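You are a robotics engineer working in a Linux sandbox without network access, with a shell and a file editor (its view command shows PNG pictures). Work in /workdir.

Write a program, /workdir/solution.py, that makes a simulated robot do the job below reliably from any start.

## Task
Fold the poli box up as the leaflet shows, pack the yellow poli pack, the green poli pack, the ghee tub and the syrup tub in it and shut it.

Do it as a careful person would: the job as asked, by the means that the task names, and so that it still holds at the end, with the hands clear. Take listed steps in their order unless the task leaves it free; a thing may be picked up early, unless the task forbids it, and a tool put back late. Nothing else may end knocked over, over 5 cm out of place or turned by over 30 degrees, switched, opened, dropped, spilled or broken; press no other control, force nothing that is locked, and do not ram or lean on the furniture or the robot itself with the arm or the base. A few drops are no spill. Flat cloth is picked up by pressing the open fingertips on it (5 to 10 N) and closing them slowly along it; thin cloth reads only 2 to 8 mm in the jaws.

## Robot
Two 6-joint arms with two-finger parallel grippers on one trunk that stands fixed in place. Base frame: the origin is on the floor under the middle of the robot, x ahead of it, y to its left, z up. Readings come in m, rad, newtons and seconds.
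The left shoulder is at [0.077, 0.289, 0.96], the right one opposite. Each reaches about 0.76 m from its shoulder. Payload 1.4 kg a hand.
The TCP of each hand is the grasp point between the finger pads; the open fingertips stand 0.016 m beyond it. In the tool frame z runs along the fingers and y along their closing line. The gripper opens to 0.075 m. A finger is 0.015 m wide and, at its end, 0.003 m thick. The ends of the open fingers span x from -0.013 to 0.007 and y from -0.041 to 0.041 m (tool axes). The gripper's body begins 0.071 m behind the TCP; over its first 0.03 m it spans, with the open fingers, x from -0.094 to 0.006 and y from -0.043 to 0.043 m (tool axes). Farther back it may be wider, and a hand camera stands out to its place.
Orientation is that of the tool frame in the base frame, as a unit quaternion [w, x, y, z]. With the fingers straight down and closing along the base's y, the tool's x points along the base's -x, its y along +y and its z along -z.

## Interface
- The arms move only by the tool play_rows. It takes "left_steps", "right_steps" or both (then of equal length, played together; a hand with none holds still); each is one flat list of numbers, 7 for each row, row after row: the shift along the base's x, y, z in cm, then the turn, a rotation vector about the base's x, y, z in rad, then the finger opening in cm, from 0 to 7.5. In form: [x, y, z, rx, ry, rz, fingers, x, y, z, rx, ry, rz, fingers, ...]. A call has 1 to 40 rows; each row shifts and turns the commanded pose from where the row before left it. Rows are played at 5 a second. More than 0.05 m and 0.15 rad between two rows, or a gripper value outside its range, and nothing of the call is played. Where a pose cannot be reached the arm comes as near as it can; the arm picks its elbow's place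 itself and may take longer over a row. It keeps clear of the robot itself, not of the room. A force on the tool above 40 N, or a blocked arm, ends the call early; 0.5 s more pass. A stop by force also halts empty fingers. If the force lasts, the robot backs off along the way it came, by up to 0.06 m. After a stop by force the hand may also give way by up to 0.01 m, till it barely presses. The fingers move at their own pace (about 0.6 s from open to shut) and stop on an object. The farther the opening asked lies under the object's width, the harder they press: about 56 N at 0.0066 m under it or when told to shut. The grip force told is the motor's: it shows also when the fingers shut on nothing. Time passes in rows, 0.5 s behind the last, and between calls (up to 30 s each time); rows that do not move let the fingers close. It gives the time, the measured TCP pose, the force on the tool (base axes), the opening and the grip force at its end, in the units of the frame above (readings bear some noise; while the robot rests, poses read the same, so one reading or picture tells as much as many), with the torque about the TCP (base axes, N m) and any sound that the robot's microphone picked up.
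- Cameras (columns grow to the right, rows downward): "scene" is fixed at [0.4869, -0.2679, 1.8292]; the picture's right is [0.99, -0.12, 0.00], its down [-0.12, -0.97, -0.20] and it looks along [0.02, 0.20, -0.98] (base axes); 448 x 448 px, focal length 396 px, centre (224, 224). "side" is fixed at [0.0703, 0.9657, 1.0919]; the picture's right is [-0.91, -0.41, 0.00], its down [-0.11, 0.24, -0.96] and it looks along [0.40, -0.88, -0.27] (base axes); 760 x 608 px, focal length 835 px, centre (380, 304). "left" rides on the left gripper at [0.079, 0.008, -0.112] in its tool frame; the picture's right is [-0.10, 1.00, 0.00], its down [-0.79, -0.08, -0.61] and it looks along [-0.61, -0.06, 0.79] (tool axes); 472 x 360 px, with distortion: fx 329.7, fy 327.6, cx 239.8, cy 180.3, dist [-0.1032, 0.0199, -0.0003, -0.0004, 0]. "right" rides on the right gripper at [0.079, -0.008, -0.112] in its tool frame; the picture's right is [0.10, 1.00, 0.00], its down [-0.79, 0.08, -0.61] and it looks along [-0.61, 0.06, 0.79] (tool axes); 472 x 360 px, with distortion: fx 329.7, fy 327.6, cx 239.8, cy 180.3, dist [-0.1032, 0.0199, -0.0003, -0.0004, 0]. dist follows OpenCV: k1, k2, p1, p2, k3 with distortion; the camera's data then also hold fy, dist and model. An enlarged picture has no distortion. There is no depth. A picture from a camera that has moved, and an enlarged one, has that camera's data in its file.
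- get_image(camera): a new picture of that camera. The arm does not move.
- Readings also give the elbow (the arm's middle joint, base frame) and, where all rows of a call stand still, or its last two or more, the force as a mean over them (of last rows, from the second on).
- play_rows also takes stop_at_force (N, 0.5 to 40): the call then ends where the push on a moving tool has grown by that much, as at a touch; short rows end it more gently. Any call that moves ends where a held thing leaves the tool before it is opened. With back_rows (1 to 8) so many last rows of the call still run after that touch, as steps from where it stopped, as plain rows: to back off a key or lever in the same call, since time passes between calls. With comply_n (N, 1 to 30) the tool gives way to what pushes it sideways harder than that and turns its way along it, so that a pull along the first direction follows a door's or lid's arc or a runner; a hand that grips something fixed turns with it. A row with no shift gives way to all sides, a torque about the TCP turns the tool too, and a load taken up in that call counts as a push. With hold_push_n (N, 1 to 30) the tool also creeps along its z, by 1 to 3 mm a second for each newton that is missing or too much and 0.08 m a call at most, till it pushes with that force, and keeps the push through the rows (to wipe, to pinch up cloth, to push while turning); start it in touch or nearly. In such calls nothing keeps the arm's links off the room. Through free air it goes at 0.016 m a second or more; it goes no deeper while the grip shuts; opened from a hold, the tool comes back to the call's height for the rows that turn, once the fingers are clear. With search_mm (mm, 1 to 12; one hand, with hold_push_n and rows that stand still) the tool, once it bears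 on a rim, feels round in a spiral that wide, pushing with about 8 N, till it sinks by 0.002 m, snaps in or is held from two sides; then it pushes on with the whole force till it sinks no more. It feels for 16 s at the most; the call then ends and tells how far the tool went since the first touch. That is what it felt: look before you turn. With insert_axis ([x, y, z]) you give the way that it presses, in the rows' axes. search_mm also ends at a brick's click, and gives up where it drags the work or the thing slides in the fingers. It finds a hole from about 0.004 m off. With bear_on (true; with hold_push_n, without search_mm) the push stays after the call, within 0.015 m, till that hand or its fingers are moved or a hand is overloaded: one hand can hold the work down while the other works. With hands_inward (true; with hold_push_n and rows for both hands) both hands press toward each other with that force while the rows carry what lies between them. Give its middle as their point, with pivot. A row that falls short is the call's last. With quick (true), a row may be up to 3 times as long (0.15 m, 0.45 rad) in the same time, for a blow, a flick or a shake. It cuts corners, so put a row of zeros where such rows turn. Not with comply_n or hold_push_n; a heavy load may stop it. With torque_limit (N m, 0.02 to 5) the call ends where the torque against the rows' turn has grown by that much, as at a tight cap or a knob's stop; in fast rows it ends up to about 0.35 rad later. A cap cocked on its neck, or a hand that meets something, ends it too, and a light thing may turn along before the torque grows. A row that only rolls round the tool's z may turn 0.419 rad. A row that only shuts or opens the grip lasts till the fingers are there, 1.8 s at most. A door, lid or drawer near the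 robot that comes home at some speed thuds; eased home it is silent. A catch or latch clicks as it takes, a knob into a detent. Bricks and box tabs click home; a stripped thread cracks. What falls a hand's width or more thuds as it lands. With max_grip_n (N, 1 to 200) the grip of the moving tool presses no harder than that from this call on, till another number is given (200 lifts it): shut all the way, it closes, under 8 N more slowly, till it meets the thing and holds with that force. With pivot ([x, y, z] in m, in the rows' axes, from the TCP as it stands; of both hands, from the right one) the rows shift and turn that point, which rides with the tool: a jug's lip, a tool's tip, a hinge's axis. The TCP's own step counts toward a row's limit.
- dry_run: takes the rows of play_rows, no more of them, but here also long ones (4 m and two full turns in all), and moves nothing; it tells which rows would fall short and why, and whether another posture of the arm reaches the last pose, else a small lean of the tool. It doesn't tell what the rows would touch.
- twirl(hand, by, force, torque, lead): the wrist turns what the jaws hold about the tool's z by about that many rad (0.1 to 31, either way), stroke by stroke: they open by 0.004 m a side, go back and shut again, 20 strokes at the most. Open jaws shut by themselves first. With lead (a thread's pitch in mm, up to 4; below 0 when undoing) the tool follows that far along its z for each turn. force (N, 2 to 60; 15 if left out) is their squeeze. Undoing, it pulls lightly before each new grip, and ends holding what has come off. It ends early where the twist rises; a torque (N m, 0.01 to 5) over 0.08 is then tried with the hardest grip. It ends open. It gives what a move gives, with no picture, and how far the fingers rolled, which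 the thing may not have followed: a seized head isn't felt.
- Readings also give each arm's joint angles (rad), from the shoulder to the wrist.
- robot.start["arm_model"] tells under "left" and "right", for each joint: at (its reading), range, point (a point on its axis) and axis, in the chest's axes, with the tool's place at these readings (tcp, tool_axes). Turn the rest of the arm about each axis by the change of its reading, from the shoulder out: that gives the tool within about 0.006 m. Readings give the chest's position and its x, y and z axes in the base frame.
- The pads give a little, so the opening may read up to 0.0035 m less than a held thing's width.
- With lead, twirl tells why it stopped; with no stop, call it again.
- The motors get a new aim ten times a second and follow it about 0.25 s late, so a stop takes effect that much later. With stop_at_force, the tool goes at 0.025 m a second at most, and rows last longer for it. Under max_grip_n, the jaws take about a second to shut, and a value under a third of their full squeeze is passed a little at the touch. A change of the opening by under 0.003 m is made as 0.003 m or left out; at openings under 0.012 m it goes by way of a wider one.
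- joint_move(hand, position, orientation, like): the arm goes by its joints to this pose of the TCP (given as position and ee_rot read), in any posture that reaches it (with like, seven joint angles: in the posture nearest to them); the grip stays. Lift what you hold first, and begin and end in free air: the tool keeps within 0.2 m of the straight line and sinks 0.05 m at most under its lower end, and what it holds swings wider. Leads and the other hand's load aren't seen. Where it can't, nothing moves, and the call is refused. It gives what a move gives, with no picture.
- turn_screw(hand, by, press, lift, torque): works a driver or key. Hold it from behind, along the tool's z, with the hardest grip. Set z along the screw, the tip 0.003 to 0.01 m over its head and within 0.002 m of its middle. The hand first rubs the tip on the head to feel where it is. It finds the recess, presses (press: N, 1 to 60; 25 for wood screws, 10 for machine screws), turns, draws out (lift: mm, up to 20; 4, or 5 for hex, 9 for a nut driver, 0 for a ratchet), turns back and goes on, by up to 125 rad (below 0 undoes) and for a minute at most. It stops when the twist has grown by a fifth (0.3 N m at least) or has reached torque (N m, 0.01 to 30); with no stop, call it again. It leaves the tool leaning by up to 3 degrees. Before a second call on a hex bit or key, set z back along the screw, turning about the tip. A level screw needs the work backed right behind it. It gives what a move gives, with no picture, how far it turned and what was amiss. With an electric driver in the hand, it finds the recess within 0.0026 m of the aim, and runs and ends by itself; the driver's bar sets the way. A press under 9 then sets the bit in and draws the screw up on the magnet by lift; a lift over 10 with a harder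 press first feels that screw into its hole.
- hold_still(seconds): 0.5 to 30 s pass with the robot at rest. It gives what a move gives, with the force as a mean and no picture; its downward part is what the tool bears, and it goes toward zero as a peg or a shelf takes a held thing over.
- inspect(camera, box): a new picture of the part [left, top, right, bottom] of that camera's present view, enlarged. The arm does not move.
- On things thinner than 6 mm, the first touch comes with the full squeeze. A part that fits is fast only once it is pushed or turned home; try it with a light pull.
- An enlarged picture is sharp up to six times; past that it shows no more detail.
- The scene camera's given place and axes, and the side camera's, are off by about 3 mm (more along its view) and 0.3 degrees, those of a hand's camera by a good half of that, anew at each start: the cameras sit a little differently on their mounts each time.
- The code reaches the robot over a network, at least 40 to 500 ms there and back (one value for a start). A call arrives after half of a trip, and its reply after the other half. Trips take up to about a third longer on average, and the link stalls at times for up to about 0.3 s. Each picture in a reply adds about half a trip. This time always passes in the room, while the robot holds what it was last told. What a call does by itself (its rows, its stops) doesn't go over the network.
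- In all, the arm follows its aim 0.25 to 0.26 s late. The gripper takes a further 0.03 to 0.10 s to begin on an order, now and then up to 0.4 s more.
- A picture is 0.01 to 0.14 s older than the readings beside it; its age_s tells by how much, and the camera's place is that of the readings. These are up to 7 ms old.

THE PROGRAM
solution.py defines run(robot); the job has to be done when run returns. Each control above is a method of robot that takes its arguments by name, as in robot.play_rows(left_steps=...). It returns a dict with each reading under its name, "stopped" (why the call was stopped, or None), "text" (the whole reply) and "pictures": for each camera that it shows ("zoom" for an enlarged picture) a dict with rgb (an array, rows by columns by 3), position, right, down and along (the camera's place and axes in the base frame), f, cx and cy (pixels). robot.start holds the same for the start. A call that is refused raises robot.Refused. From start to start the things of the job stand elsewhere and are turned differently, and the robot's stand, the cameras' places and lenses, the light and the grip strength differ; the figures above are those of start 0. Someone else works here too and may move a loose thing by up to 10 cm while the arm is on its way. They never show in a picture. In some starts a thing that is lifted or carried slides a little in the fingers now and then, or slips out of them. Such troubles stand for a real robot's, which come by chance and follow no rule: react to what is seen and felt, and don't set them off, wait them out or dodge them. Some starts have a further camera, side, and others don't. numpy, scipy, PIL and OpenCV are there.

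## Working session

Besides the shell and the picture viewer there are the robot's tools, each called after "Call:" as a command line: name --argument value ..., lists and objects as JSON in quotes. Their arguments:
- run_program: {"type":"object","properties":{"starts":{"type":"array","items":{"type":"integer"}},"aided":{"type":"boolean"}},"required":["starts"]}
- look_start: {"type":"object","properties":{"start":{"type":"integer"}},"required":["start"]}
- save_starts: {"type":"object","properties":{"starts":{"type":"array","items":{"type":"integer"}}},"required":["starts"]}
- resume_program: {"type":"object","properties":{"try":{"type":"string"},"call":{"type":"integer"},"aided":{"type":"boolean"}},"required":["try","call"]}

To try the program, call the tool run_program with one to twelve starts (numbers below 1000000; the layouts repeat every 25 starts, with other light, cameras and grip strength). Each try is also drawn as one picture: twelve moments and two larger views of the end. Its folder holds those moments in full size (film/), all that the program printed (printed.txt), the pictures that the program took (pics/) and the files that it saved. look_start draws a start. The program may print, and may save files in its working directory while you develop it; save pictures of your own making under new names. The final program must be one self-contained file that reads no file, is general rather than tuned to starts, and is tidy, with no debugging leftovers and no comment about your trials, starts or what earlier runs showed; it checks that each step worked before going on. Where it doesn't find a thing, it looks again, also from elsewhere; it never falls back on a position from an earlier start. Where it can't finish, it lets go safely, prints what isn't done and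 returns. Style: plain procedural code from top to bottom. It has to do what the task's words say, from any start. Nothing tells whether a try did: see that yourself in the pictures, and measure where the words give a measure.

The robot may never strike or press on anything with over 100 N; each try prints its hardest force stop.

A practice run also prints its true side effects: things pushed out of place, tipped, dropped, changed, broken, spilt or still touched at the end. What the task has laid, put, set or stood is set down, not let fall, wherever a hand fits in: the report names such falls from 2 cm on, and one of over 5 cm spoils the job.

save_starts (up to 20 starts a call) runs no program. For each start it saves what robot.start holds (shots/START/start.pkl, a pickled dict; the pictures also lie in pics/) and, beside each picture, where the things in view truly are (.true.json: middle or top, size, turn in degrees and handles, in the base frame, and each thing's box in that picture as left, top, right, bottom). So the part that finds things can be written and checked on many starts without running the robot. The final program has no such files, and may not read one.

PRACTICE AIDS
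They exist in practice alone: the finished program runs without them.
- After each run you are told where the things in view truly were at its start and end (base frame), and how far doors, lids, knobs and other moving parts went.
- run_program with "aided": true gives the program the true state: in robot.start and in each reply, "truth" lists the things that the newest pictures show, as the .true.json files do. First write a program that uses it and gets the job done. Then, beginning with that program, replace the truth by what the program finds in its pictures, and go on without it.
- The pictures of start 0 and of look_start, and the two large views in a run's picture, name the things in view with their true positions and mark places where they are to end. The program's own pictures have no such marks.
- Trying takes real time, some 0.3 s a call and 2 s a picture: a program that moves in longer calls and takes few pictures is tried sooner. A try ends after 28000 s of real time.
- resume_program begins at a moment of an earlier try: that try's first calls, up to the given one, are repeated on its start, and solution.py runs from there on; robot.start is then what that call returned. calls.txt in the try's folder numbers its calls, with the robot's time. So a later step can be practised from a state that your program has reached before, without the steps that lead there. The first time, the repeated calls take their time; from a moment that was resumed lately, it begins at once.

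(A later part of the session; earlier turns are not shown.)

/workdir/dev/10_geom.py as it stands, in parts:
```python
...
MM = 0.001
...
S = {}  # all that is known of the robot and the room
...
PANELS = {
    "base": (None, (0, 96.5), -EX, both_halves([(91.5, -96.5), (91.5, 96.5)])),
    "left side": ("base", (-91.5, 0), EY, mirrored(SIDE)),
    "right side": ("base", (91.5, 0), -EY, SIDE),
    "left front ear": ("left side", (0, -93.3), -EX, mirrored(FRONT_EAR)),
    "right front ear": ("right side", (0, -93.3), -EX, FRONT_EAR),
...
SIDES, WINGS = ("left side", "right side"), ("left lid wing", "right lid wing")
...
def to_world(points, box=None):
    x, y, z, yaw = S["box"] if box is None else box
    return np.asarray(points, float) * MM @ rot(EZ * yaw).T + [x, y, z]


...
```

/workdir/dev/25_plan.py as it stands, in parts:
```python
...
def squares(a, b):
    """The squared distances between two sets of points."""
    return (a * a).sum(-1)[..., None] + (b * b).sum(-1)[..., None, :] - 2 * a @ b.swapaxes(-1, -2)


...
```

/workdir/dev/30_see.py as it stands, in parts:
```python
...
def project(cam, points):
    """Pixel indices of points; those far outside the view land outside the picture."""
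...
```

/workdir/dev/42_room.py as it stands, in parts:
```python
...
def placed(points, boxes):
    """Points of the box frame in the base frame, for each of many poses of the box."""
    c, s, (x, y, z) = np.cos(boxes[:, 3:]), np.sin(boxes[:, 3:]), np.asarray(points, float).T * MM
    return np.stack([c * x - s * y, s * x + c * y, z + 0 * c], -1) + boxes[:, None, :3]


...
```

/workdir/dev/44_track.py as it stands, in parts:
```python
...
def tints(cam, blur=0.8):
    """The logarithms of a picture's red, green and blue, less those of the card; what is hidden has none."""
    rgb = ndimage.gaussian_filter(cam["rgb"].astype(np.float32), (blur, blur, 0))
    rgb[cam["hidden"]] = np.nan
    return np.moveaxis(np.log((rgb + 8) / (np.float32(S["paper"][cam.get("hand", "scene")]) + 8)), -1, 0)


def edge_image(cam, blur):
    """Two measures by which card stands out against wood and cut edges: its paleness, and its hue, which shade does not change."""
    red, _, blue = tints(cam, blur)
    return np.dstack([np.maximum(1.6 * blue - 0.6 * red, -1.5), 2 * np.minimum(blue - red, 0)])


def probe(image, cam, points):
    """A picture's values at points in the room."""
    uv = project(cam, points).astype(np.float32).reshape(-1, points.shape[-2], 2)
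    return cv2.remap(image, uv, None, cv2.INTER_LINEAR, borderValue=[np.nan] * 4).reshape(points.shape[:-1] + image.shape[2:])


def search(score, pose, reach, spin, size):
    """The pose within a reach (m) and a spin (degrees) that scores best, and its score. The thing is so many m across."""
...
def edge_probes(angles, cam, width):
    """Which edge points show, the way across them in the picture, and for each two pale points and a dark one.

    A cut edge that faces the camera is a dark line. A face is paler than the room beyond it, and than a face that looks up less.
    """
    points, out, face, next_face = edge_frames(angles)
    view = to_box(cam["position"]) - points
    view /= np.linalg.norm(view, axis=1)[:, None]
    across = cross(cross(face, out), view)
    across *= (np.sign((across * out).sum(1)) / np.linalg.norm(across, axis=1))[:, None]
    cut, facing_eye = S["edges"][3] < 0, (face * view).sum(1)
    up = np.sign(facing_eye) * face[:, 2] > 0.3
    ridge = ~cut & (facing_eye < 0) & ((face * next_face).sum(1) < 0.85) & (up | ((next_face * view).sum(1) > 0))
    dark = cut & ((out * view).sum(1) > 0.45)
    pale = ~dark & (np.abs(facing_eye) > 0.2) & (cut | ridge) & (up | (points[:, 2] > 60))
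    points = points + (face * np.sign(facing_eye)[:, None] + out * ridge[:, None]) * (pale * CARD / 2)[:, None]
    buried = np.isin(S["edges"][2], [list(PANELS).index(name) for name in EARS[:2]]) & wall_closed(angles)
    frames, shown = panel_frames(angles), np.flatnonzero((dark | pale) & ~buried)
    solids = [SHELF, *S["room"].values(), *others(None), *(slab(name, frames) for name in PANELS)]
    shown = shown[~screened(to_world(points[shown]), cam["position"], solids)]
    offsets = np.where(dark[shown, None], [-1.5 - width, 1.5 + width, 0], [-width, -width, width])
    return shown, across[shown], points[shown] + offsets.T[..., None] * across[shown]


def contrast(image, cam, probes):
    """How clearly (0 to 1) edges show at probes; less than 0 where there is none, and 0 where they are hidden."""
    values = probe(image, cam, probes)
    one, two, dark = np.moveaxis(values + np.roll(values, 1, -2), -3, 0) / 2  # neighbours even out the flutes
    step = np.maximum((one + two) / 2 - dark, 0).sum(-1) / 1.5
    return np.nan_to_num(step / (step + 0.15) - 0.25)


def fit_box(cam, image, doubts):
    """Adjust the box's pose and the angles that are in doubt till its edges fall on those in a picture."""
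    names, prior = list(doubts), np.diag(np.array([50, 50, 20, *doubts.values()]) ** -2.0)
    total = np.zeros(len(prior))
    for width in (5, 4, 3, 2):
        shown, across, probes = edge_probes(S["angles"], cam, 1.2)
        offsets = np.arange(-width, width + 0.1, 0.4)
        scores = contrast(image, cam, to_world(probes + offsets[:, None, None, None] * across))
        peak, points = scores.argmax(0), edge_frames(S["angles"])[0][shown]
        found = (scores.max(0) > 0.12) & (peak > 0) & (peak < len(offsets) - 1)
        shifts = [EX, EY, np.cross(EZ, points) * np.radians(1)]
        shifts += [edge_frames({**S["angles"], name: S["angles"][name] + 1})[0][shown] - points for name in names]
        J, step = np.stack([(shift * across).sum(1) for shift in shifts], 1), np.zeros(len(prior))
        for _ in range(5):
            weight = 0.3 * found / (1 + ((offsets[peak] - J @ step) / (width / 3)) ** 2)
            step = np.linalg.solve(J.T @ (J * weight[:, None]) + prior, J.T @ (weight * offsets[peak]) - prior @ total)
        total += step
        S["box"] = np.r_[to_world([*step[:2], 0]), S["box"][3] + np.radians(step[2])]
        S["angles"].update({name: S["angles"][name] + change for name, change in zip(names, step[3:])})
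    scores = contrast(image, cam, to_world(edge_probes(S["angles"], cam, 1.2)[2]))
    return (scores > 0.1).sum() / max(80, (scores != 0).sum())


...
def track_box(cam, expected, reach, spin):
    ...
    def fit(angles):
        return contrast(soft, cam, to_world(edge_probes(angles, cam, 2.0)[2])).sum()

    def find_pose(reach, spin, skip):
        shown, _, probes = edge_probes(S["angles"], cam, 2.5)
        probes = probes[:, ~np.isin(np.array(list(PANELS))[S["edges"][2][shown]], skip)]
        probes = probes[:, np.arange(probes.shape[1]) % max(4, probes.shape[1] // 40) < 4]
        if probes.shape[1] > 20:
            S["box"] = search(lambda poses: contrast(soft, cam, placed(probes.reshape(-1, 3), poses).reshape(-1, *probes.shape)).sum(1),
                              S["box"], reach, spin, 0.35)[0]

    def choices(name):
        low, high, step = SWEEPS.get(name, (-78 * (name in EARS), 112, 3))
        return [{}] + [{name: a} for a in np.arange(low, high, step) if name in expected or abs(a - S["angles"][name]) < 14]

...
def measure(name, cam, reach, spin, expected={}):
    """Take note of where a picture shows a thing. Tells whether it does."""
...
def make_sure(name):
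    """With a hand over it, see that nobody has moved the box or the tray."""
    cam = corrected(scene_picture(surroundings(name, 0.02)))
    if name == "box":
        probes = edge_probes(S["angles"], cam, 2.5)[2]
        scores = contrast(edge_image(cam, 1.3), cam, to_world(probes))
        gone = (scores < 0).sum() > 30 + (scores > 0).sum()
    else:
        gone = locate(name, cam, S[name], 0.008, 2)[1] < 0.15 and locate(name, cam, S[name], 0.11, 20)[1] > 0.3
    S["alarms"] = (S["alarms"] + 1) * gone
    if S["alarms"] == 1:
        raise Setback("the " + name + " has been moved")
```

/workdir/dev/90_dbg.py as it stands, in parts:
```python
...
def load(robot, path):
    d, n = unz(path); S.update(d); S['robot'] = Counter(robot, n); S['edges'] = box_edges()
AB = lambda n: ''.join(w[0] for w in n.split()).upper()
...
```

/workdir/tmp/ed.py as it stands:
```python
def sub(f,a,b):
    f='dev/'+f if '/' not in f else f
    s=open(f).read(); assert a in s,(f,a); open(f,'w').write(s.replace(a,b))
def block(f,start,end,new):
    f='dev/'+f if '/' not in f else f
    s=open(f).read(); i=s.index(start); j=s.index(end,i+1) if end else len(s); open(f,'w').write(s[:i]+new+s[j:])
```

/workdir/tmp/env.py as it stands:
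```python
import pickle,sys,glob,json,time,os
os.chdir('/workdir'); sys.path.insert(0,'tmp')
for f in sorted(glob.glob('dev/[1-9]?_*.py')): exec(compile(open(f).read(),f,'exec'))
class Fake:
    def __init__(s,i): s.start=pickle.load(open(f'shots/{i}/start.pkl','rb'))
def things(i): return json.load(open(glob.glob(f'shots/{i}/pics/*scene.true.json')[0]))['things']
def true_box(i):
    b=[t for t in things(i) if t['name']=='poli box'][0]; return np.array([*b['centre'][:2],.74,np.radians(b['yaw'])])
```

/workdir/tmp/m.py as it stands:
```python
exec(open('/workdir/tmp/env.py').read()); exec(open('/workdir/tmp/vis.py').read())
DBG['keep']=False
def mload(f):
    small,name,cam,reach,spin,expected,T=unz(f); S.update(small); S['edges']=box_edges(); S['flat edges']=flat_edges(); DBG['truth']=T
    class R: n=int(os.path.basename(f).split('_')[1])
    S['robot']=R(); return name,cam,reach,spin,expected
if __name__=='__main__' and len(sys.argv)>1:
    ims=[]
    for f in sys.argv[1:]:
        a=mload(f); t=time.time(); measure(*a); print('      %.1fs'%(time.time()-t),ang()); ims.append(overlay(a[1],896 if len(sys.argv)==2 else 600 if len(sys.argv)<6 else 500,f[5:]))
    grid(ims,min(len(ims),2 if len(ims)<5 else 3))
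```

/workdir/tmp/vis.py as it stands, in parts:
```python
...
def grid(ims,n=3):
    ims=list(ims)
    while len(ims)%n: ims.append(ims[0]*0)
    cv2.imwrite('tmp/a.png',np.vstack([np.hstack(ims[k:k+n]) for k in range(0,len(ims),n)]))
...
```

```bash
cd /workdir; tmp/L runs/080_start0/log.txt; echo; tmp/L runs/080_start1/log.txt
```

```text
== look round
cal True [0, 3, 1, 2, 2, 2, 2, 2, 3, 2, 2, 4, 3, 1, 3] [372, 92, 49] z 740.7
 see tray #37 q0.97 d[-1, -2, 0]
 see YPP #38 WIDE q1.00 d[68, 48, 90] err[-3, 0, -1]
 see GPP #38 WIDE q0.72 d[4, 4, 90] err[-2, 1, -1]
 see GT #38 WIDE q0.82 d[-91, -7, 0] err[-1, 2, 90]
 see ST #38 WIDE q0.44 d[-40, -83, 0] err[-2, 0, 90]
@38 stage look round t=134 real=91
== fold up the sides
pry 
 ready [372, 92, 49] merit 70 l c0 [112, 0, 1] t3 r-22 None
 see box #47 q1.00 d[1, 1, 0] err[-1, 2, 0] 
lift_side RS=87 RFE=-15 RBE=-15
 ready [373, 93, 49] merit 46 l c10 [100, -5, 23] t33 r-21 r c13 [-55, -20, 7] t35 r77
 work lag [1 2 7] F [ -1 -4 -21]
 work lag [ 1 2 -2] F [0 0 1]
 see box #59 q0.98 d[-8, -14, -2] err[-1, 2, 0] RS=103 RFE=-4 RBE=-8
pry 
 ready [365, 79, 47] merit 68 l c2 [-112, -55, 1] t3 r9 None
 see box #67 q0.98 d[-1, -1, 0] err[-1, 1, 0] 
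lift_side LS=87 LFE=-15 LBE=-15
 slide tray [606, -147, 35] -> [666, -287, 115]
 see tray #77 q0.97 d[4, 4, -1]
 ready [364, 77, 47] merit 21 r c12 [-100, -65, 23] t33 r62 l c5 [15, -20, 7] t35 r33 cpu 12
 work lag [ 0 0 10] F [ 6 -1 -17]
 work lag [-1 0 -1] F [-2 1 0]
 see box #89 q0.96 d[-10, 8, 1] err[-1, 2, 0] LS=84 LFE=-6 LBE=-16
@89 stage fold up the sides t=365 real=223
== fold in the ears
roll_and_hold LFE=86
 ready [355, 86, 48] merit 56 r c0 [-96, -126, 31] t1 r77 l c2 [60, 190, 5] t0 r77
 see box #104 q0.98 d[0, 0, 0] err[-1, 2, -1] LFE=89
roll_and_hold RBE=86
 ready [354, 86, 47] merit 52 l c17 [98, 135, 31] t14 r-30 r c1 [-60, -180, 5] t0 r0
 see box #119 q0.95 d[0, 0, 0] err[-1, 2, 0] RBE=43
roll_and_hold RFE=86
 slide box [355, 86, 47] -> [355, 46, 17]
 see box #129 q0.82 d[-2, 0, 0] err[-1, 2, 0] RS=107 LBE=-13
 ready [353, 46, 18] merit 69 r c0 [95, -135, 31] t1 r-76 l c1 [60, 190, 5] t0 r0
setback: the pinch missed
 see box #145 q0.94 d[0, 0, 0] err[-1, 2, 0] RS=93 RFE=82
roll_and_hold RBE=86
 ready [353, 46, 18] merit 69 l c0 [64, 124, 32] t1 r-8 r c1 [0, -180, 5] t0 r0
 see box #160 q0.97 d[-2, 0, 1] err[-1, 2, 0] RS=84 RBE=90
roll_and_hold LBE=86
 slide box [351, 46, 18] -> [491, 26, 58]
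 see box #170 q0.97 d[-2, -1, -1] err[-1, 1, 0] RS=90 RFE=91
 ready [489, 25, 58] merit 66 r c0 [-101, 125, 31] t1 r-106 l c4 [60, 190, 6] t21 r31
 see box #185 q0.97 d[0, 0, 0] err[-2, 1, 0] LBE=92
@185 stage fold in the ears t=699 real=435
== lock the front wall
pinch_and_turn FW=20
 slide box [488, 25, 58] -> [488, 5, 148]
 see box #195 q0.96 d[0, 1, 0] err[-1, 1, 0] 
 ready [489, 6, 147] merit 69 l c0 [92, -25, 23] t24 r93 None cpu 5
 see box #206 q0.96 d[5, 3, 0] err[-1, 0, 0] FW=20
roll_wall FW=90 WT=90 IW=90
 ready [494, 9, 147] merit 55 l c12 [-6, -148, 73] t37 r-10 r c3 [0, 35, 6] t21 r41
 work lag [17 1 -5] F [ -6 -1 -13]
setback: the front wall has not closed
 see box #223 q0.99 d[0, 0, 0] err[-1, 1, 0] RS=101 FW=52 WT=53 IW=60
roll_wall FW=90 WT=90 IW=90
 ready [493, 9, 147] merit 58 l c7 [-6, -87, 40] t25 r-7 r c5 [0, 35, 7] t35 r47
 work lag [-1 23 41] F [-12 -8 -23]
setback: the front wall has not closed
 see box #239 q0.98 d[0, 0, 0] err[-1, 2, 0] FW=52 WT=53 IW=62
roll_wall FW=90 WT=90 IW=90
 ready [494, 10, 147] merit 58 l c7 [-6, -87, 39] t24 r-7 r c5 [0, 35, 7] t35 r47
 work lag [-1 22 40] F [ -7 -7 -24]
setback: the front wall has not closed
 see box #255 q0.99 d[0, 0, 0] err[-1, 1, 0] FW=53 WT=51 IW=63
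roll_wall FW=90 WT=90 IW=90
 ready [494, 10, 147] merit 58 l c7 [-6, -87, 40] t24 r-8 r c5 [0, 35, 7] t35 r47
 >> 261 work/roll_wall ['stopped in row 33 (right hand): the arm was blocked (hand on something outside); the commanded pose is now the measured one']
setback: stopped in row 33 (right hand): the arm was blocked (hand on something outside); the commanded pose is now the measured one
 see box #272 q0.98 d[-2, 2, 1] err[-2, 1, -1] FW=53 WT=50 IW=64
roll_wall FW=90 WT=90 IW=90
 ready [492, 12, 147] merit 58 l c7 [-6, -87, 40] t24 r-7 r c5 [0, 35, 7] t35 r47
 >> 278 work/roll_wall ['stopped in row 33 (right hand): the arm was blocked (hand on something outside); the commanded pose is now the measured one']
setback: stopped in row 33 (right hand): the arm was blocked (hand on something outside); the commanded pose is now the measured one
 see box #289 q0.99 d[2, 2, 0] err[-1, 1, 0] FW=53 WT=48 IW=65
roll_wall FW=90 WT=90 IW=90
 ready [494, 13, 147] merit 58 l c7 [-6, -87, 40] t24 r-8 r c5 [0, 35, 7] t35 r47
 >> 295 work/roll_wall ['stopped in row 33 (right hand): the arm was blocked (hand on something outside); the commanded pose is now the measured one']
setback: stopped in row 33 (right hand): the arm was blocked (hand on something outside); the commanded pose is now the measured one
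 see box #306 q0.98 d[0, 3, 0] err[-2, 1, 0] FW=54 WT=47 IW=67
Stopped, as the front wall's tabs are not home - not done: lock the front wall, fold the lid, pack the goods, shut the box
 slide box [494, 16, 148] -> [474, 56, 128]
 see box #316 q1.00 d[2, 0, 0] err[-1, 1, 0] RS=107
 slide tray [670, -283, 114] -> [610, -143, 34]
 see tray #326 q0.97 d[12, -5, 0]
END 326 real 751 LS=86 RS=107 LFE=90 RFE=92 LBE=90 RBE=88 FW=53 WT=46 IW=66

== look round
cal True [0, 1, 1, 2, 1, 2, 2, 1, 2, 2, 3, 1, 1, 3, 2] [406, 157, 7] z 739.9
 see tray #37 q0.99 d[2, 1, 0]
 see YPP #38 WIDE q1.00 d[-84, -11, 89] err[0, 0, -1]
 see GPP #38 WIDE q0.73 d[-5, 0, 90] err[0, 0, 0]
 see GT #38 WIDE q0.98 d[84, -34, 0] err[-2, -1, 90]
 see ST #38 WIDE q0.72 d[72, 56, 0] err[-2, 0, 90]
@38 stage look round t=115 real=86
== fold up the sides
pry 
 slide box [406, 157, 7] -> [366, 157, 7]
 drag lag [ 9 -3 0] F [-9 3 -9]
 see box #48 q1.00 d[16, 0, -1] err[-1, 0, 0] 
 ready [382, 157, 7] merit 54 l c8 [112, 6, 3] t15 r-57 None
 see box #56 q1.00 d[-1, -1, 0] err[-1, 1, 0] 
lift_side RS=87 RFE=-15 RBE=-15
 ready [381, 157, 7] merit 39 l c10 [100, -5, 23] t33 r97 r c6 [-15, -55, 7] t35 r36
 work lag [2 1 4] F [ -2 -1 -18]
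 work lag [-2 -1 0] F [6 1 0]
 see box #68 q0.99 d[-11, -10, 0] err[-1, 0, 0] RS=83 RFE=-9 RBE=-10
pry 
 slide box [370, 146, 7] -> [410, 146, 7]
 see box #78 q0.99 d[-4, 2, 0] err[-1, 0, 0] 
 ready [406, 148, 6] merit 70 l c0 [-112, 0, 1] t3 r-41 None
 >> 83 pry/attempt/_/g ['stopped in row 14 (left hand): the force on the tool passed its limit at 40 N
setback: stopped in row 14 (left hand): the force on the tool passed its limit at 40 N
 see box #89 q0.98 d[2, 0, 0] err[-1, 0, -1] 
lift_side LS=87 LFE=-15 LBE=-15
 slide tray [412, -172, 8] -> [372, -332, -2]
 >> 96 drag/slide/_/g ["right hand out of reach, approached as far as the arm can: row 1 (row 1: the arm can't take that pose from this posture; short by 0.0 m and 0.052 
setback: a pose was out of reach
 see box #102 q0.98 d[0, 0, 0] err[-1, 0, 0] LS=9 LFE=0 LBE=0
pry 
 ready [408, 149, 7] merit 70 l c0 [-112, 0, 1] t3 r-41 None
 see box #110 q0.98 d[4, 0, 0] err[-1, 0, 0] 
lift_side LS=87 LFE=-15 LBE=-15
 slide tray [412, -172, 8] -> [372, -332, -2]
setback: the tray has been moved
 see box #117 q0.98 d[0, 0, 0] err[-1, 0, 0] LS=17 LFE=-1 LBE=39
lift_side LS=87 LFE=-15 LBE=-15
 slide tray [412, -172, 8] -> [372, -332, -2]
setback: the pinch missed
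 see box #127 q0.98 d[0, 0, 0] err[-1, 0, 0] LS=17 LFE=-6 LBE=39
lift_side LS=87 LFE=-15 LBE=-15
 slide tray [412, -172, 8] -> [372, -332, -2]
setback: the pinch missed
 see box #137 q0.98 d[0, 0, 0] err[-1, 0, 0] LS=17 LFE=-6 LBE=39
lift_side LS=87 LFE=-15 LBE=-15
 slide tray [412, -172, 8] -> [372, -332, -2]
setback: the pinch missed
 see box #147 q0.98 d[0, 0, 0] err[-1, 0, 0] LS=17 LFE=-6 LBE=38
lift_side LS=87 LFE=-15 LBE=-15
 slide tray [412, -172, 8] -> [372, -332, -2]
setback: the pinch missed
 see box #157 q0.98 d[0, 0, 0] err[-1, 0, 0] LS=17 LFE=-7 LBE=39
lift_side LS=87 LFE=-15 LBE=-15
 slide tray [412, -172, 8] -> [372, -332, -2]
setback: the pinch missed
 see box #167 q0.98 d[0, 0, 0] err[-1, 0, 0] LS=17 LFE=-7 LBE=39
lift_side LS=87 LFE=-15 LBE=-15
 slide tray [412, -172, 8] -> [372, -332, -2]
setback: the pinch missed
 see box #177 q0.98 d[0, 0, 0] err[-1, 0, 0] LS=17 LFE=-6 LBE=38
Stopped, as the left side will not stay folded - not done: fold up the sides, fold in the ears, lock the front wall, fold the lid, pack the goods, shut the box
END 177 real 363 LS=17 RS=83 LFE=-6 RFE=-9 LBE=38 RBE=-10
```

```bash
cd /workdir; export OMP_NUM_THREADS=1; cat tmp/vis.py; python3 tmp/m.py runs/080_start0/m_59_B.pkz runs/080_start0/m_223_B.pkz runs/080_start7/m_177_B.pkz runs/080_start7/m_263_B.pkz; for i in 3 5 6 9 15 17 18 19; do tail -n1 tmp/ideal/$i.txt; done
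```

```text
from PIL import Image
def load_pic(f):
    j=json.load(open(f+'.json')); j['rgb']=np.array(Image.open(f+'.png').convert('RGB')); c=camera_of(j); c['hidden']=np.zeros(c['rgb'].shape[:2],bool); return c
def overlay(cam,size=500,tag=''):
    im=cv2.resize(cam['rgb'][...,::-1],None,fx=2,fy=2,interpolation=cv2.INTER_CUBIC); t=tints(cam,.7)
    shown,across,probes=edge_probes(S['angles'],cam,1.2); sc=contrast(edge_image(cam,.7),cam,to_world(probes))
    P=to_world((probes[0]+probes[1]+2*probes[2])/4)
    for uv,s in zip(project(cam,P)*2+.5,sc):
        if np.abs(uv).max()<5000: cv2.circle(im,uv.round().astype(int).tolist(),2,(0,200,0) if s>.1 else (255,0,0) if s==0 else (0,0,255),-1)
    im=cv2.resize(im,(size,size),interpolation=cv2.INTER_AREA); cv2.putText(im,tag,(3,14),0,.45,(255,0,255),1); return im
def grid(ims,n=3):
    ims=list(ims)
    while len(ims)%n: ims.append(ims[0]*0)
    cv2.imwrite('tmp/a.png',np.vstack([np.hstack(ims[k:k+n]) for k in range(0,len(ims),n)]))
def ang(A=None): return ' '.join('%s=%.0f'%(''.join(w[0] for w in k.split()).upper(),v) for k,v in (A or S['angles']).items() if abs(v)>.5)
    see box #59 q0.98  d[-8, -14, -2] err[-1, 2, 0] RS=103 RFE=-4 RBE=-8
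      1.6s RS=103 RFE=-4 RBE=-8
    see box #223 q0.99  d[0, 0, 0] err[-1, 1, 0] RS=101 FW=52 WT=53 IW=60
      1.3s LS=85 RS=101 LFE=90 RFE=92 LBE=90 RBE=89 FW=52 WT=53 IW=60
    see box #177 q0.96  d[0, 0, 0] err[4, -1, 0] LBE=-1
      0.8s LS=84 RS=83 LFE=-9 RFE=88 LBE=-1 RBE=-7
    see box #263 q0.84  d[0, 5, 0] err[4, -1, -1] FW=49 WT=60 IW=43
      1.3s LS=81 RS=83 LFE=89 RFE=89 LBE=92 RBE=91 FW=49 WT=60 IW=43
TROUBLE the left side will not stay folded
TROUBLE the yellow poli pack is not packed
TROUBLE the yellow poli pack is not packed
TROUBLE the yellow poli pack is not packed
TROUBLE the tray is not back in its place
DONE 17
DONE 18
TROUBLE the green poli pack is not packed
```

View /workdir/tmp/a.png

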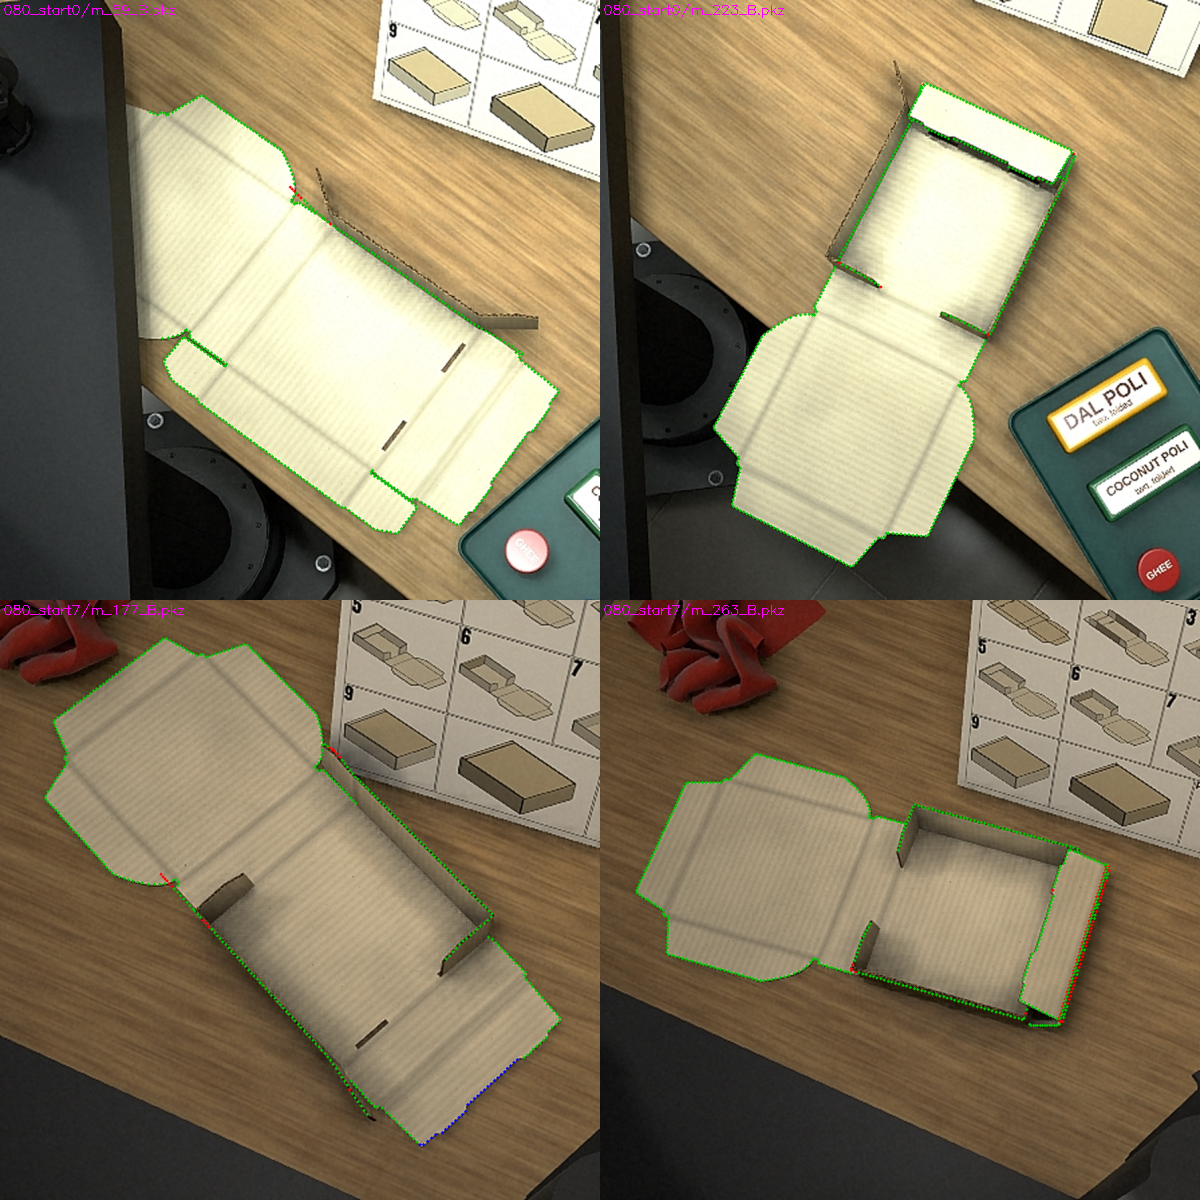

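```bash
cd /workdir; export OMP_NUM_THREADS=1; cat > tmp/t30.py <<'E'
exec(open('/workdir/tmp/m.py').read().split("if __name__")[0])
ims=[]
for f in ['080_start0/m_145','080_start7/m_177','080_start16/m_187','080_start1/m_117']:
    a=mload('runs/'+f+'_B.pkz'); cam=a[1]
    c=project(cam,to_world([0,0,20])); s=int(175*MM*cam['f']/1.1); x,y=np.clip(c,s,448-s).astype(int)
    r,g,b=tints(cam,.6); 
    for im in (cam['rgb'][...,::-1], np.nan_to_num((g+2)/2.2*255), np.nan_to_num((b-r+.8)/.9*255)):
        im=np.clip(im[y-s:y+s,x-s:x+s],0,255).astype(np.uint8)
        if im.ndim==2: im=np.dstack([im]*3)
        ims.append(cv2.resize(im,(420,420),interpolation=cv2.INTER_CUBIC))
    print(cam['rgb'].shape,1100/cam['f'],S['paper']['scene'])
grid(ims,3)
E
python3 tmp/t30.py
```

```text
(448, 448, 3) 1.350521792510743 [256.2 255.1 220.8]
(448, 448, 3) 1.2633513265188927 [171.8 155.1 126.2]
(448, 448, 3) 1.3911723789047679 [249.4 230.6 190. ]
(448, 448, 3) 1.2105205238252448 [171.  152.3 125.4]
```

View /workdir/tmp/a.png

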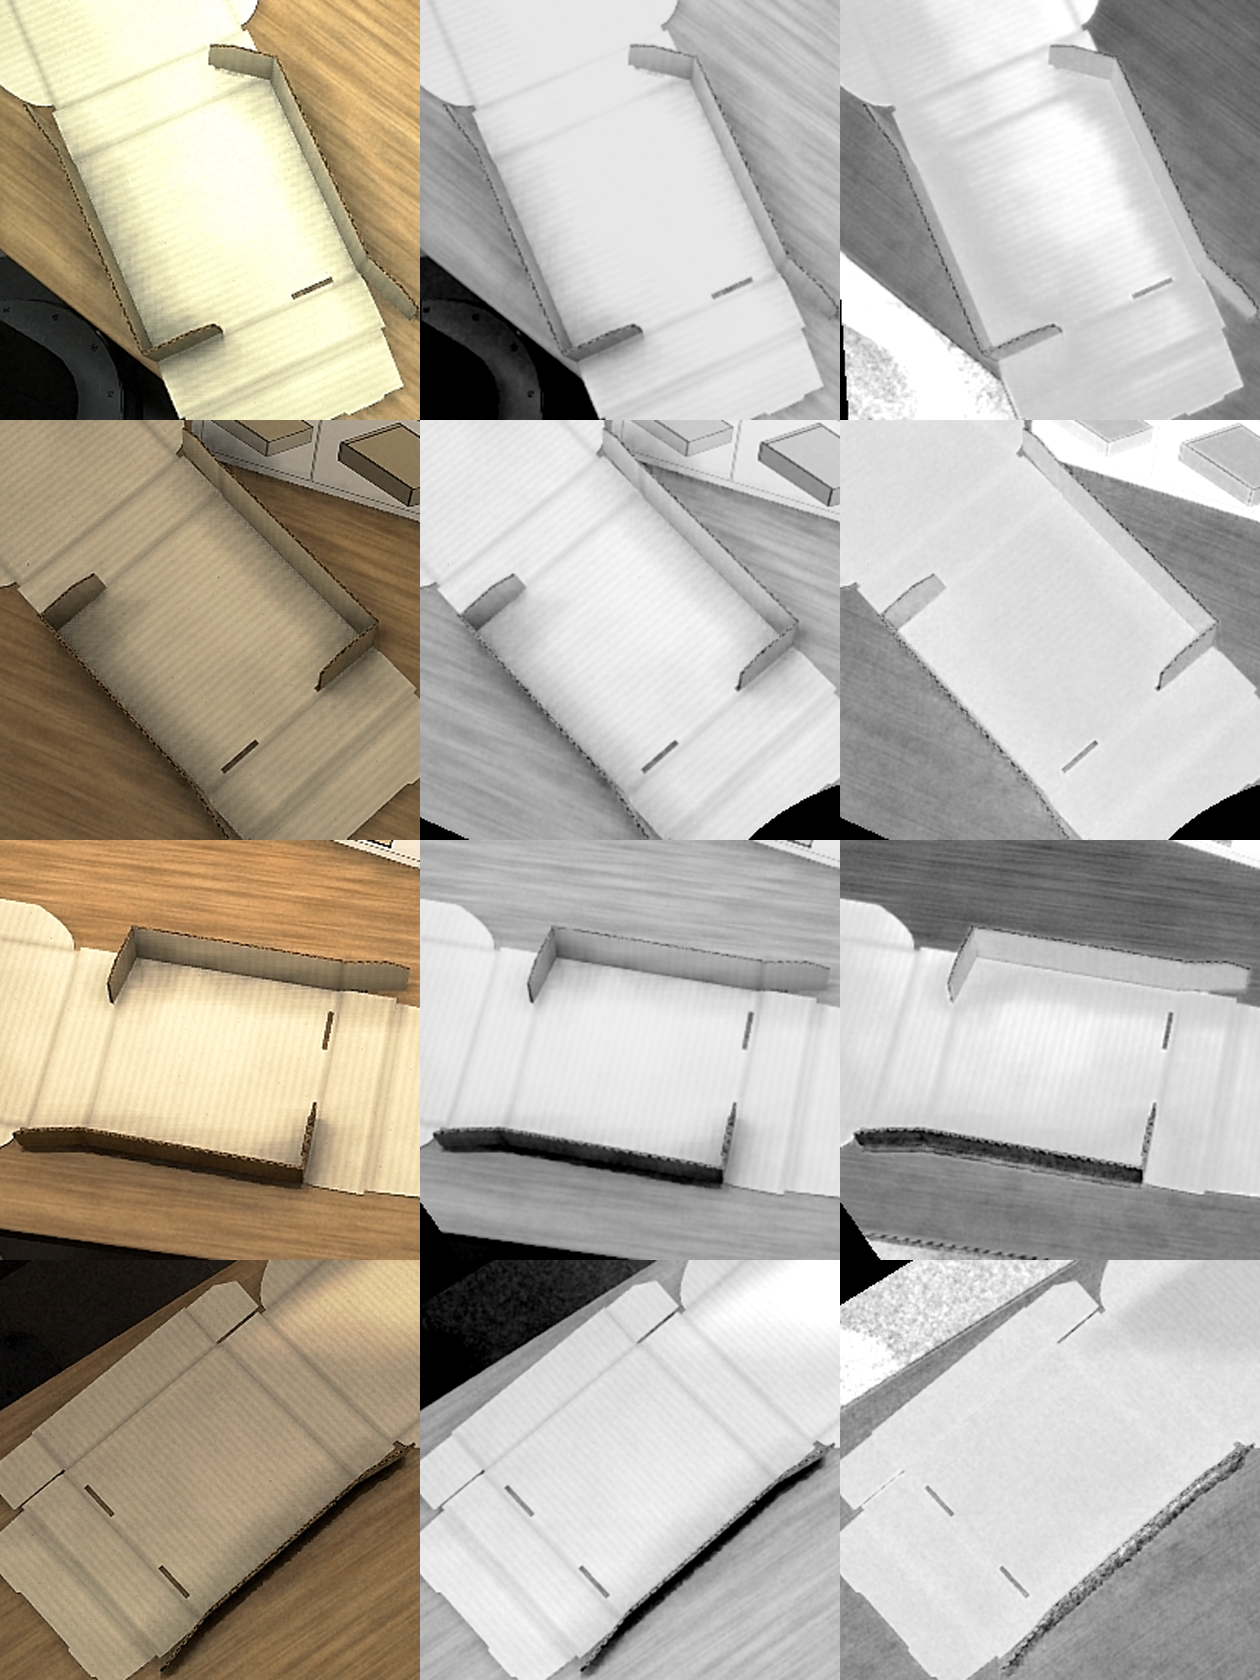

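```bash
cd /workdir; export OMP_NUM_THREADS=1; cat > tmp/t30.py <<'E'
exec(open('/workdir/tmp/m.py').read().split("if __name__")[0])
ims=[]
for f in ['080_start0/m_145','080_start7/m_177','080_start16/m_187','080_start1/m_117']:
    a=mload('runs/'+f+'_B.pkz'); cam=a[1]
    c=project(cam,to_world([0,0,20])); s=int(175*MM*cam['f']/1.1); x,y=np.clip(c,s,448-s).astype(int)
    g=np.log(cam['rgb'][...,:2].astype(np.float32).mean(-1)/S['paper']['scene'][1]+.12)
    G=lambda im,s,o=0: ndimage.gaussian_filter(im,s,order=o)
    gx,gy=G(g,.6,(0,1)),G(g,.6,(1,0)); a_,b_,c_=G(gx*gx,1.3),G(gy*gy,1.3),G(gx*gy,1.3)
    me=np.sqrt(np.maximum((a_+b_)/2-np.sqrt(((a_-b_)/2)**2+c_**2),0))
    bh=cv2.morphologyEx(G(g,.6),cv2.MORPH_BLACKHAT,cv2.getStructuringElement(cv2.MORPH_ELLIPSE,(5,5)))
    for im in (me/.06*255,bh/.4*255):
        im=np.clip(im[y-s:y+s,x-s:x+s],0,255).astype(np.uint8)
        if im.ndim==2: im=np.dstack([im]*3)
        ims.append(cv2.resize(im,(330,330),interpolation=cv2.INTER_CUBIC))
grid(ims,4)
E
python3 tmp/t30.py
```

```text
(no output)
```

View /workdir/tmp/a.png

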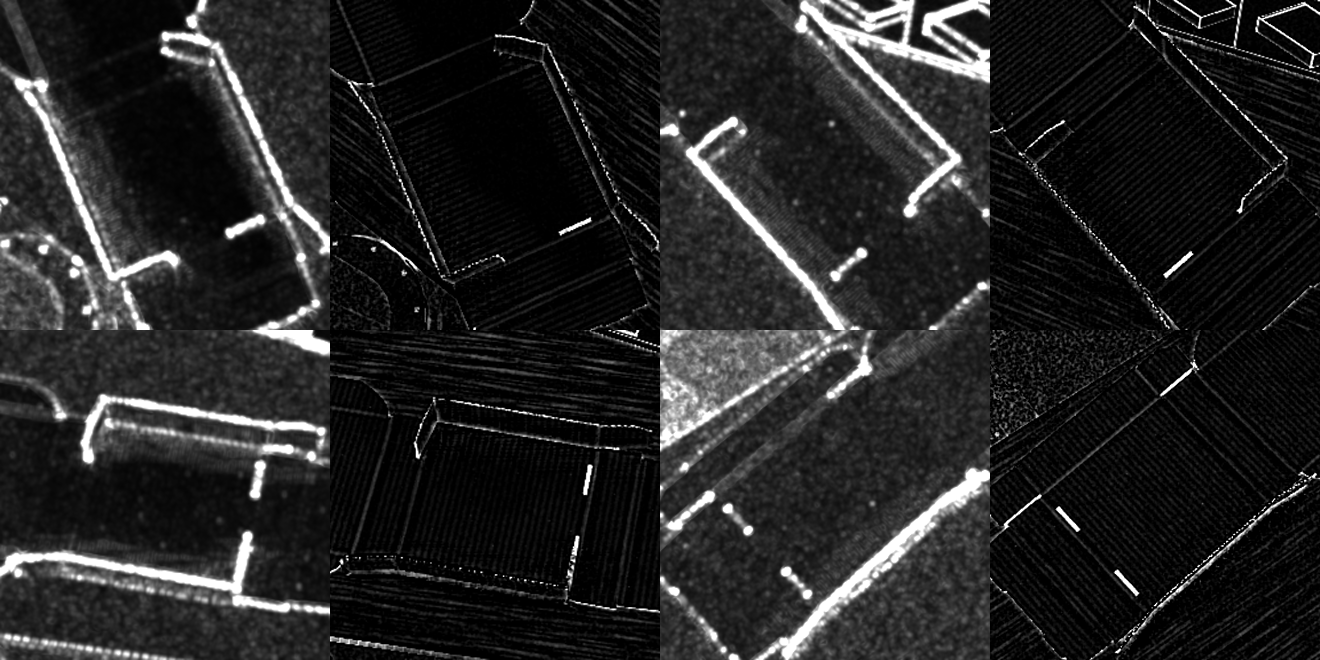

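```bash
cd /workdir; export OMP_NUM_THREADS=1; cp -r dev tmp/dev_ctx11a; cat > tmp/e1.py <<'E'
exec(open('tmp/ed.py').read())
f='44_track.py'
block(f,'def edge_image','def probe(','''def fluting(cam):
    """How much (0 to 1) each pixel looks like an edge that is cut across the flutes: it is dotted, and changes every way."""
    grey = np.log(cam["rgb"][..., :2].mean(-1, dtype=np.float32) / np.float32(S["paper"][cam.get("hand", "scene")][1]) + 0.12)
    size = max(1.0, 1.3 * MM * cam["f"] / np.linalg.norm(cam["position"] - S["box"][:3]))
    gx, gy = (ndimage.gaussian_filter(grey, 0.6 * size, order) * size for order in ((0, 1), (1, 0)))
    xx, yy, xy = (ndimage.gaussian_filter(g, 1.3 * size) for g in (gx * gx, gy * gy, gx * gy))
    half = np.hypot((xx - yy) / 2, xy)
    dots = np.sqrt(np.abs((xx + yy) / 2 - half)) - 0.12 * np.sqrt((xx + yy) / 2 + half)
    dots = np.maximum(dots - ndimage.gaussian_filter(dots, 5 * size), 0)
    return dots / (dots + 0.012)


def edge_image(cam, blur):
    """Measures in which the card's edges stand out: its paleness, its hue, which shade does not change, and its fluting."""
    red, _, blue = tints(cam, blur)
    return np.dstack([np.maximum(1.6 * blue - 0.6 * red, -1.5), 2 * np.minimum(blue - red, 0), fluting(cam)])


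''')
sub(f,'''    """Which edge points show, the way across them in the picture, and for each two pale points and a dark one.
''','''    """Which edge points show, the way across them in the picture, for each two pale points and a dark one, and which are fluted.
''')
sub(f,'''    return shown, across[shown], points[shown] + offsets.T[..., None] * across[shown]
''','''    fluted = dark & (np.abs(S["edges"][1][:, 0]) > 0.8) & ((out * view).sum(1) > 0.7)
    return shown, across[shown], points[shown] + offsets.T[..., None] * across[shown], fluted[shown]
''')
block(f,'def contrast','def fit_box','''def contrast(image, cam, probes, fluted):
    """How clearly (0 to 1) edges show at probes; less than 0 where there is none, and 0 where they are hidden."""
    values = probe(image, cam, probes)
    one, two, dark = np.moveaxis(values + np.roll(values, 1, -2), -3, 0) / 2  # neighbours even out the flutes
    step = np.maximum((one + two) / 2 - dark, 0)[..., :2].sum(-1) / 1.5
    step /= step + 0.15
    return np.nan_to_num(np.where(fluted, 0.3 * step + 1.3 * dark[..., 2] - 0.45, step - 0.25))


def agreement(image, cam, angles, width):
    """How well the box's edges agree with a picture, point by point; edges that fall together count once."""
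    _, _, probes, fluted = edge_probes(angles, cam, width)
    middles = to_world(probes.mean(0))
    seen = project(cam, middles) * np.linalg.norm(cam["position"] - S["box"][:3]) / cam["f"] / MM
    return contrast(image, cam, to_world(probes), fluted) / np.exp(-squares(seen, seen) / 9).sum(1)


''')
sub(f,'''        shown, across, probes = edge_probes(S["angles"], cam, 1.2)
''','''        shown, across, probes, fluted = edge_probes(S["angles"], cam, 1.2)
''')
sub(f,'offsets[:, None, None, None] * across))','offsets[:, None, None, None] * across), fluted)')
sub(f,'''    scores = contrast(image, cam, to_world(edge_probes(S["angles"], cam, 1.2)[2]))
    return (scores > 0.1)''','''    scores = agreement(image, cam, S["angles"], 1.2)
    return (scores > 0.06)''')
sub(f,'''        return contrast(soft, cam, to_world(edge_probes(angles, cam, 2.0)[2])).sum()''','''        return 1.35 * agreement(soft, cam, angles, 2.0).sum()''')
block(f,'''        shown, _, probes = edge_probes(S["angles"], cam, 2.5)''','''    def choices''','''        shown, _, probes, fluted = edge_probes(S["angles"], cam, 2.5)
        kept = np.flatnonzero(~np.isin(np.array(list(PANELS))[S["edges"][2][shown]], skip))
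        kept = kept[np.arange(len(kept)) % max(4, len(kept) // 40) < 4]

        def score(poses):
            return contrast(soft, cam, placed(probes[:, kept].reshape(-1, 3), poses).reshape(len(poses), 3, -1, 3), fluted[kept]).sum(1)

        if len(kept) > 20:
            S["box"] = search(score, S["box"], reach, spin, 0.35)[0]

''')
sub(f,'''        probes = edge_probes(S["angles"], cam, 2.5)[2]
        scores = contrast(edge_image(cam, 1.3), cam, to_world(probes))
''','''        scores = agreement(edge_image(cam, 1.3), cam, S["angles"], 2.5)
''')
sub('tmp/vis.py','shown,across,probes=edge_probes','shown,across,probes,fl=edge_probes')
sub('tmp/vis.py','cam,to_world(probes))','cam,to_world(probes),fl)')
E
python3 tmp/e1.py
cat > tmp/t31.py <<'E'
# replay all box measures of runs, chaining own angle estimates
exec(open('/workdir/tmp/m.py').read().split("if __name__")[0])
import io,contextlib
for run in sys.argv[1:]:
    print(run); A=None; out=[]
    for f in sorted(glob.glob(f'runs/{run}/m_*_B.pkz'),key=lambda f:int(os.path.basename(f).split('_')[1])):
        a=mload(f); old=dict(S['angles'])
        if a[2]>.1: continue
        if A is not None:
            for k in A:
                if not(k in SIDES and old[k] in(0,7)): S['angles'][k]=A[k]
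        B=dict(S['angles']); b=io.StringIO()
        with contextlib.redirect_stdout(b): measure(*a)
        A=dict(S['angles']); l=b.getvalue().split()
        out.append('%s %s %s'%(l[2],l[3],' '.join('%s=%.0f'%(AB(k),v) for k,v in A.items() if k in a[4] or abs(v-B[k])>3.5)))
    print(' | '.join(out))
E
(python3 tmp/t31.py 080_start0 080_start7 > tmp/o1.txt &  python3 tmp/t31.py 080_start16 080_start1 078_start0 > tmp/o2.txt; wait); cat tmp/o1.txt tmp/o2.txt
```

```text
080_start0
#47 q1.00  | #59 q1.00 RS=90 RFE=-36 RBE=-37 | #67 q1.00  | #89 q1.00 LS=85 LFE=-9 LBE=-14 | #104 q1.00 LFE=88 | #119 q1.00 RBE=54 | #129 q0.99  | #145 q1.00 RS=78 RFE=-22 | #160 q1.00 RS=84 RFE=-27 RBE=90 | #170 q1.00 RS=90 | #185 q0.99 LBE=92 | #195 q1.00  | #206 q1.00 RFE=-41 FW=20 | #223 q1.00 RS=84 FW=57 WT=53 IW=50 | #239 q0.99 FW=52 WT=56 IW=59 | #255 q0.99 FW=52 WT=55 IW=60 | #272 q0.99 FW=52 WT=53 IW=62 | #289 q0.99 FW=53 WT=52 IW=63 | #306 q0.99 FW=53 WT=50 IW=64 | #316 q1.00 RS=89
080_start7
#54 q1.00  | #63 q1.00  | #73 q1.00  | #83 q1.00  | #95 q1.00 RS=82 RFE=-7 RBE=-7 | #105 q1.00  | #113 q1.00  | #123 q1.00  | #135 q0.99 LS=20 LFE=-2 LBE=1 | #147 q0.99 LS=84 LFE=-9 LBE=-8 | #162 q0.99 RFE=89 | #177 q0.98 LBE=91 | #193 q0.98 LBE=91 | #203 q0.99  | #218 q0.99 LFE=89 | #233 q1.00 RBE=91 | #244 q1.00 LS=79 FW=24 | #263 q0.84 FW=48 WT=61 IW=41 | #274 q0.92 LS=87 RS=89 FW=90 WT=90 IW=90 | #280 q0.92 FW=90 WT=90 IW=90 | #291 q0.96 BW=24 L=-4 | #302 q0.92 BW=37 L=11 | #313 q0.97  | #328 q0.99 LLW=92 LF=-7 | #339 q0.98  | #354 q0.98 RLW=93 LF=-11 | #368 q0.98 LF=46 | #385 q0.98  | #398 q0.98  | #412 q0.98  | #425 q0.98  | #439 q0.94 BW=86 L=87 LF=87
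080_start16
#46 q0.92  | #63 q0.81 RS=79 RFE=10 RBE=-12 | #75 q1.00 RS=85 RFE=-12 RBE=-11 | #85 q1.00  | #93 q0.99  | #123 q1.00  | #136 q1.00 LS=10 LFE=-1 LBE=-1 | #144 q0.82  | #157 q1.00 LS=83 LFE=-12 LBE=-12 | #172 q1.00 LFE=89 | #187 q1.00 RBE=81 | #197 q1.00  | #212 q0.99 RFE=87 | #222 q1.00  | #237 q1.00 LBE=92 | #248 q1.00 FW=23 | #262 q0.90 LS=87 RS=89 RFE=90 FW=90 WT=90 IW=90 | #268 q0.90 FW=90 WT=90 IW=90 | #279 q0.91 BW=24 L=-4 | #290 q0.88 BW=37 L=9 | #300 q0.95  | #315 q0.98 LLW=92 LF=-5 | #325 q0.97  | #340 q0.95 RLW=94 LF=-11 | #354 q0.92 LF=45 | #366 q0.92  | #378 q0.87  | #410 q0.88  | #423 q0.92  | #436 q0.97  | #459 q0.96  | #472 q0.97 BW=23 L=21 LF=57 | #482 q0.96  | #495 q0.94 RBE=72 BW=87 L=96 LF=87
080_start1
#48 q1.00  | #56 q1.00  | #68 q1.00 RS=83 RFE=-10 RBE=-10 | #78 q1.00  | #89 q1.00  | #102 q1.00 LS=8 LFE=1 LBE=1 | #110 q1.00  | #117 q1.00 LS=11 LFE=1 LBE=1 | #127 q1.00 LS=11 LFE=1 LBE=1 | #137 q1.00 LS=11 LFE=1 LBE=1 | #147 q1.00 LS=12 LFE=1 LBE=1 | #157 q1.00 LS=12 LFE=1 LBE=1 | #167 q1.00 LS=11 LFE=1 LBE=1 | #177 q1.00 LS=11 LFE=2 LBE=1
078_start0
#46 q1.00  | #57 q1.00 LS=91 LFE=-38 LBE=-39 | #65 q1.00  | #95 q0.99  | #108 q1.00 LS=81 RS=86 RFE=-15 RBE=-14 | #122 q1.00 LFE=77 | #136 q1.00 LFE=85 | #150 q1.00 RFE=51 | #160 q1.00  | #174 q1.00 RFE=82 | #188 q1.00 RBE=51 | #198 q1.00  | #212 q1.00 LS=88 LBE=80 | #226 q1.00 LBE=83 | #240 q1.00 RBE=80 | #250 q0.99 FW=-1 | #260 q0.92 FW=-0 | #270 q0.93 FW=0 | #280 q0.07 FW=0
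```

```bash
cd /workdir; export OMP_NUM_THREADS=1; python3 tmp/m.py runs/080_start16/m_63_B.pkz runs/080_start16/m_144_B.pkz runs/080_start16/m_495_B.pkz runs/080_start7/m_439_B.pkz; python3 - <<'E'
import pickle
for i in range(25):
    print(i,'side' in pickle.load(open(f'/workdir/shots/{i}/start.pkl','rb'))['pictures'],end='; ')
E
```

```text
    see box #63 q0.81  d[-43, -27, 3] err[-3, -2, 0] RS=79 RFE=10 RBE=-12
      2.4s RS=79 RFE=10 RBE=-12
    see box #144 q0.82  d[-1, -2, 0] err[-3, -3, 0] 
      0.7s RS=85 LFE=-1 RFE=-11 LBE=-1 RBE=-12
    see box #495 q0.94  d[0, 3, 1] err[-3, -2, -1] RBE=72 BW=87 L=96 LF=87
      7.3s LS=90 RS=88 LFE=90 RFE=90 LBE=90 RBE=72 FW=90 WT=90 IW=90 BW=87 L=96 LLW=92 RLW=92 LF=87
    see box #439 q0.95  d[-4, -7, -6] err[4, -2, -1] BW=86 L=87 LF=87
      8.2s LS=89 RS=89 LFE=90 RFE=90 LBE=90 RBE=89 FW=90 WT=90 IW=90 BW=86 L=87 LLW=92 RLW=93 LF=87
0 True; 1 True; 2 True; 3 True; 4 True; 5 True; 6 True; 7 True; 8 True; 9 True; 10 True; 11 True; 12 True; 13 True; 14 True; 15 True; 16 True; 17 True; 18 True; 19 True; 20 True; 21 True; 22 True; 23 True; 24 True; 
```

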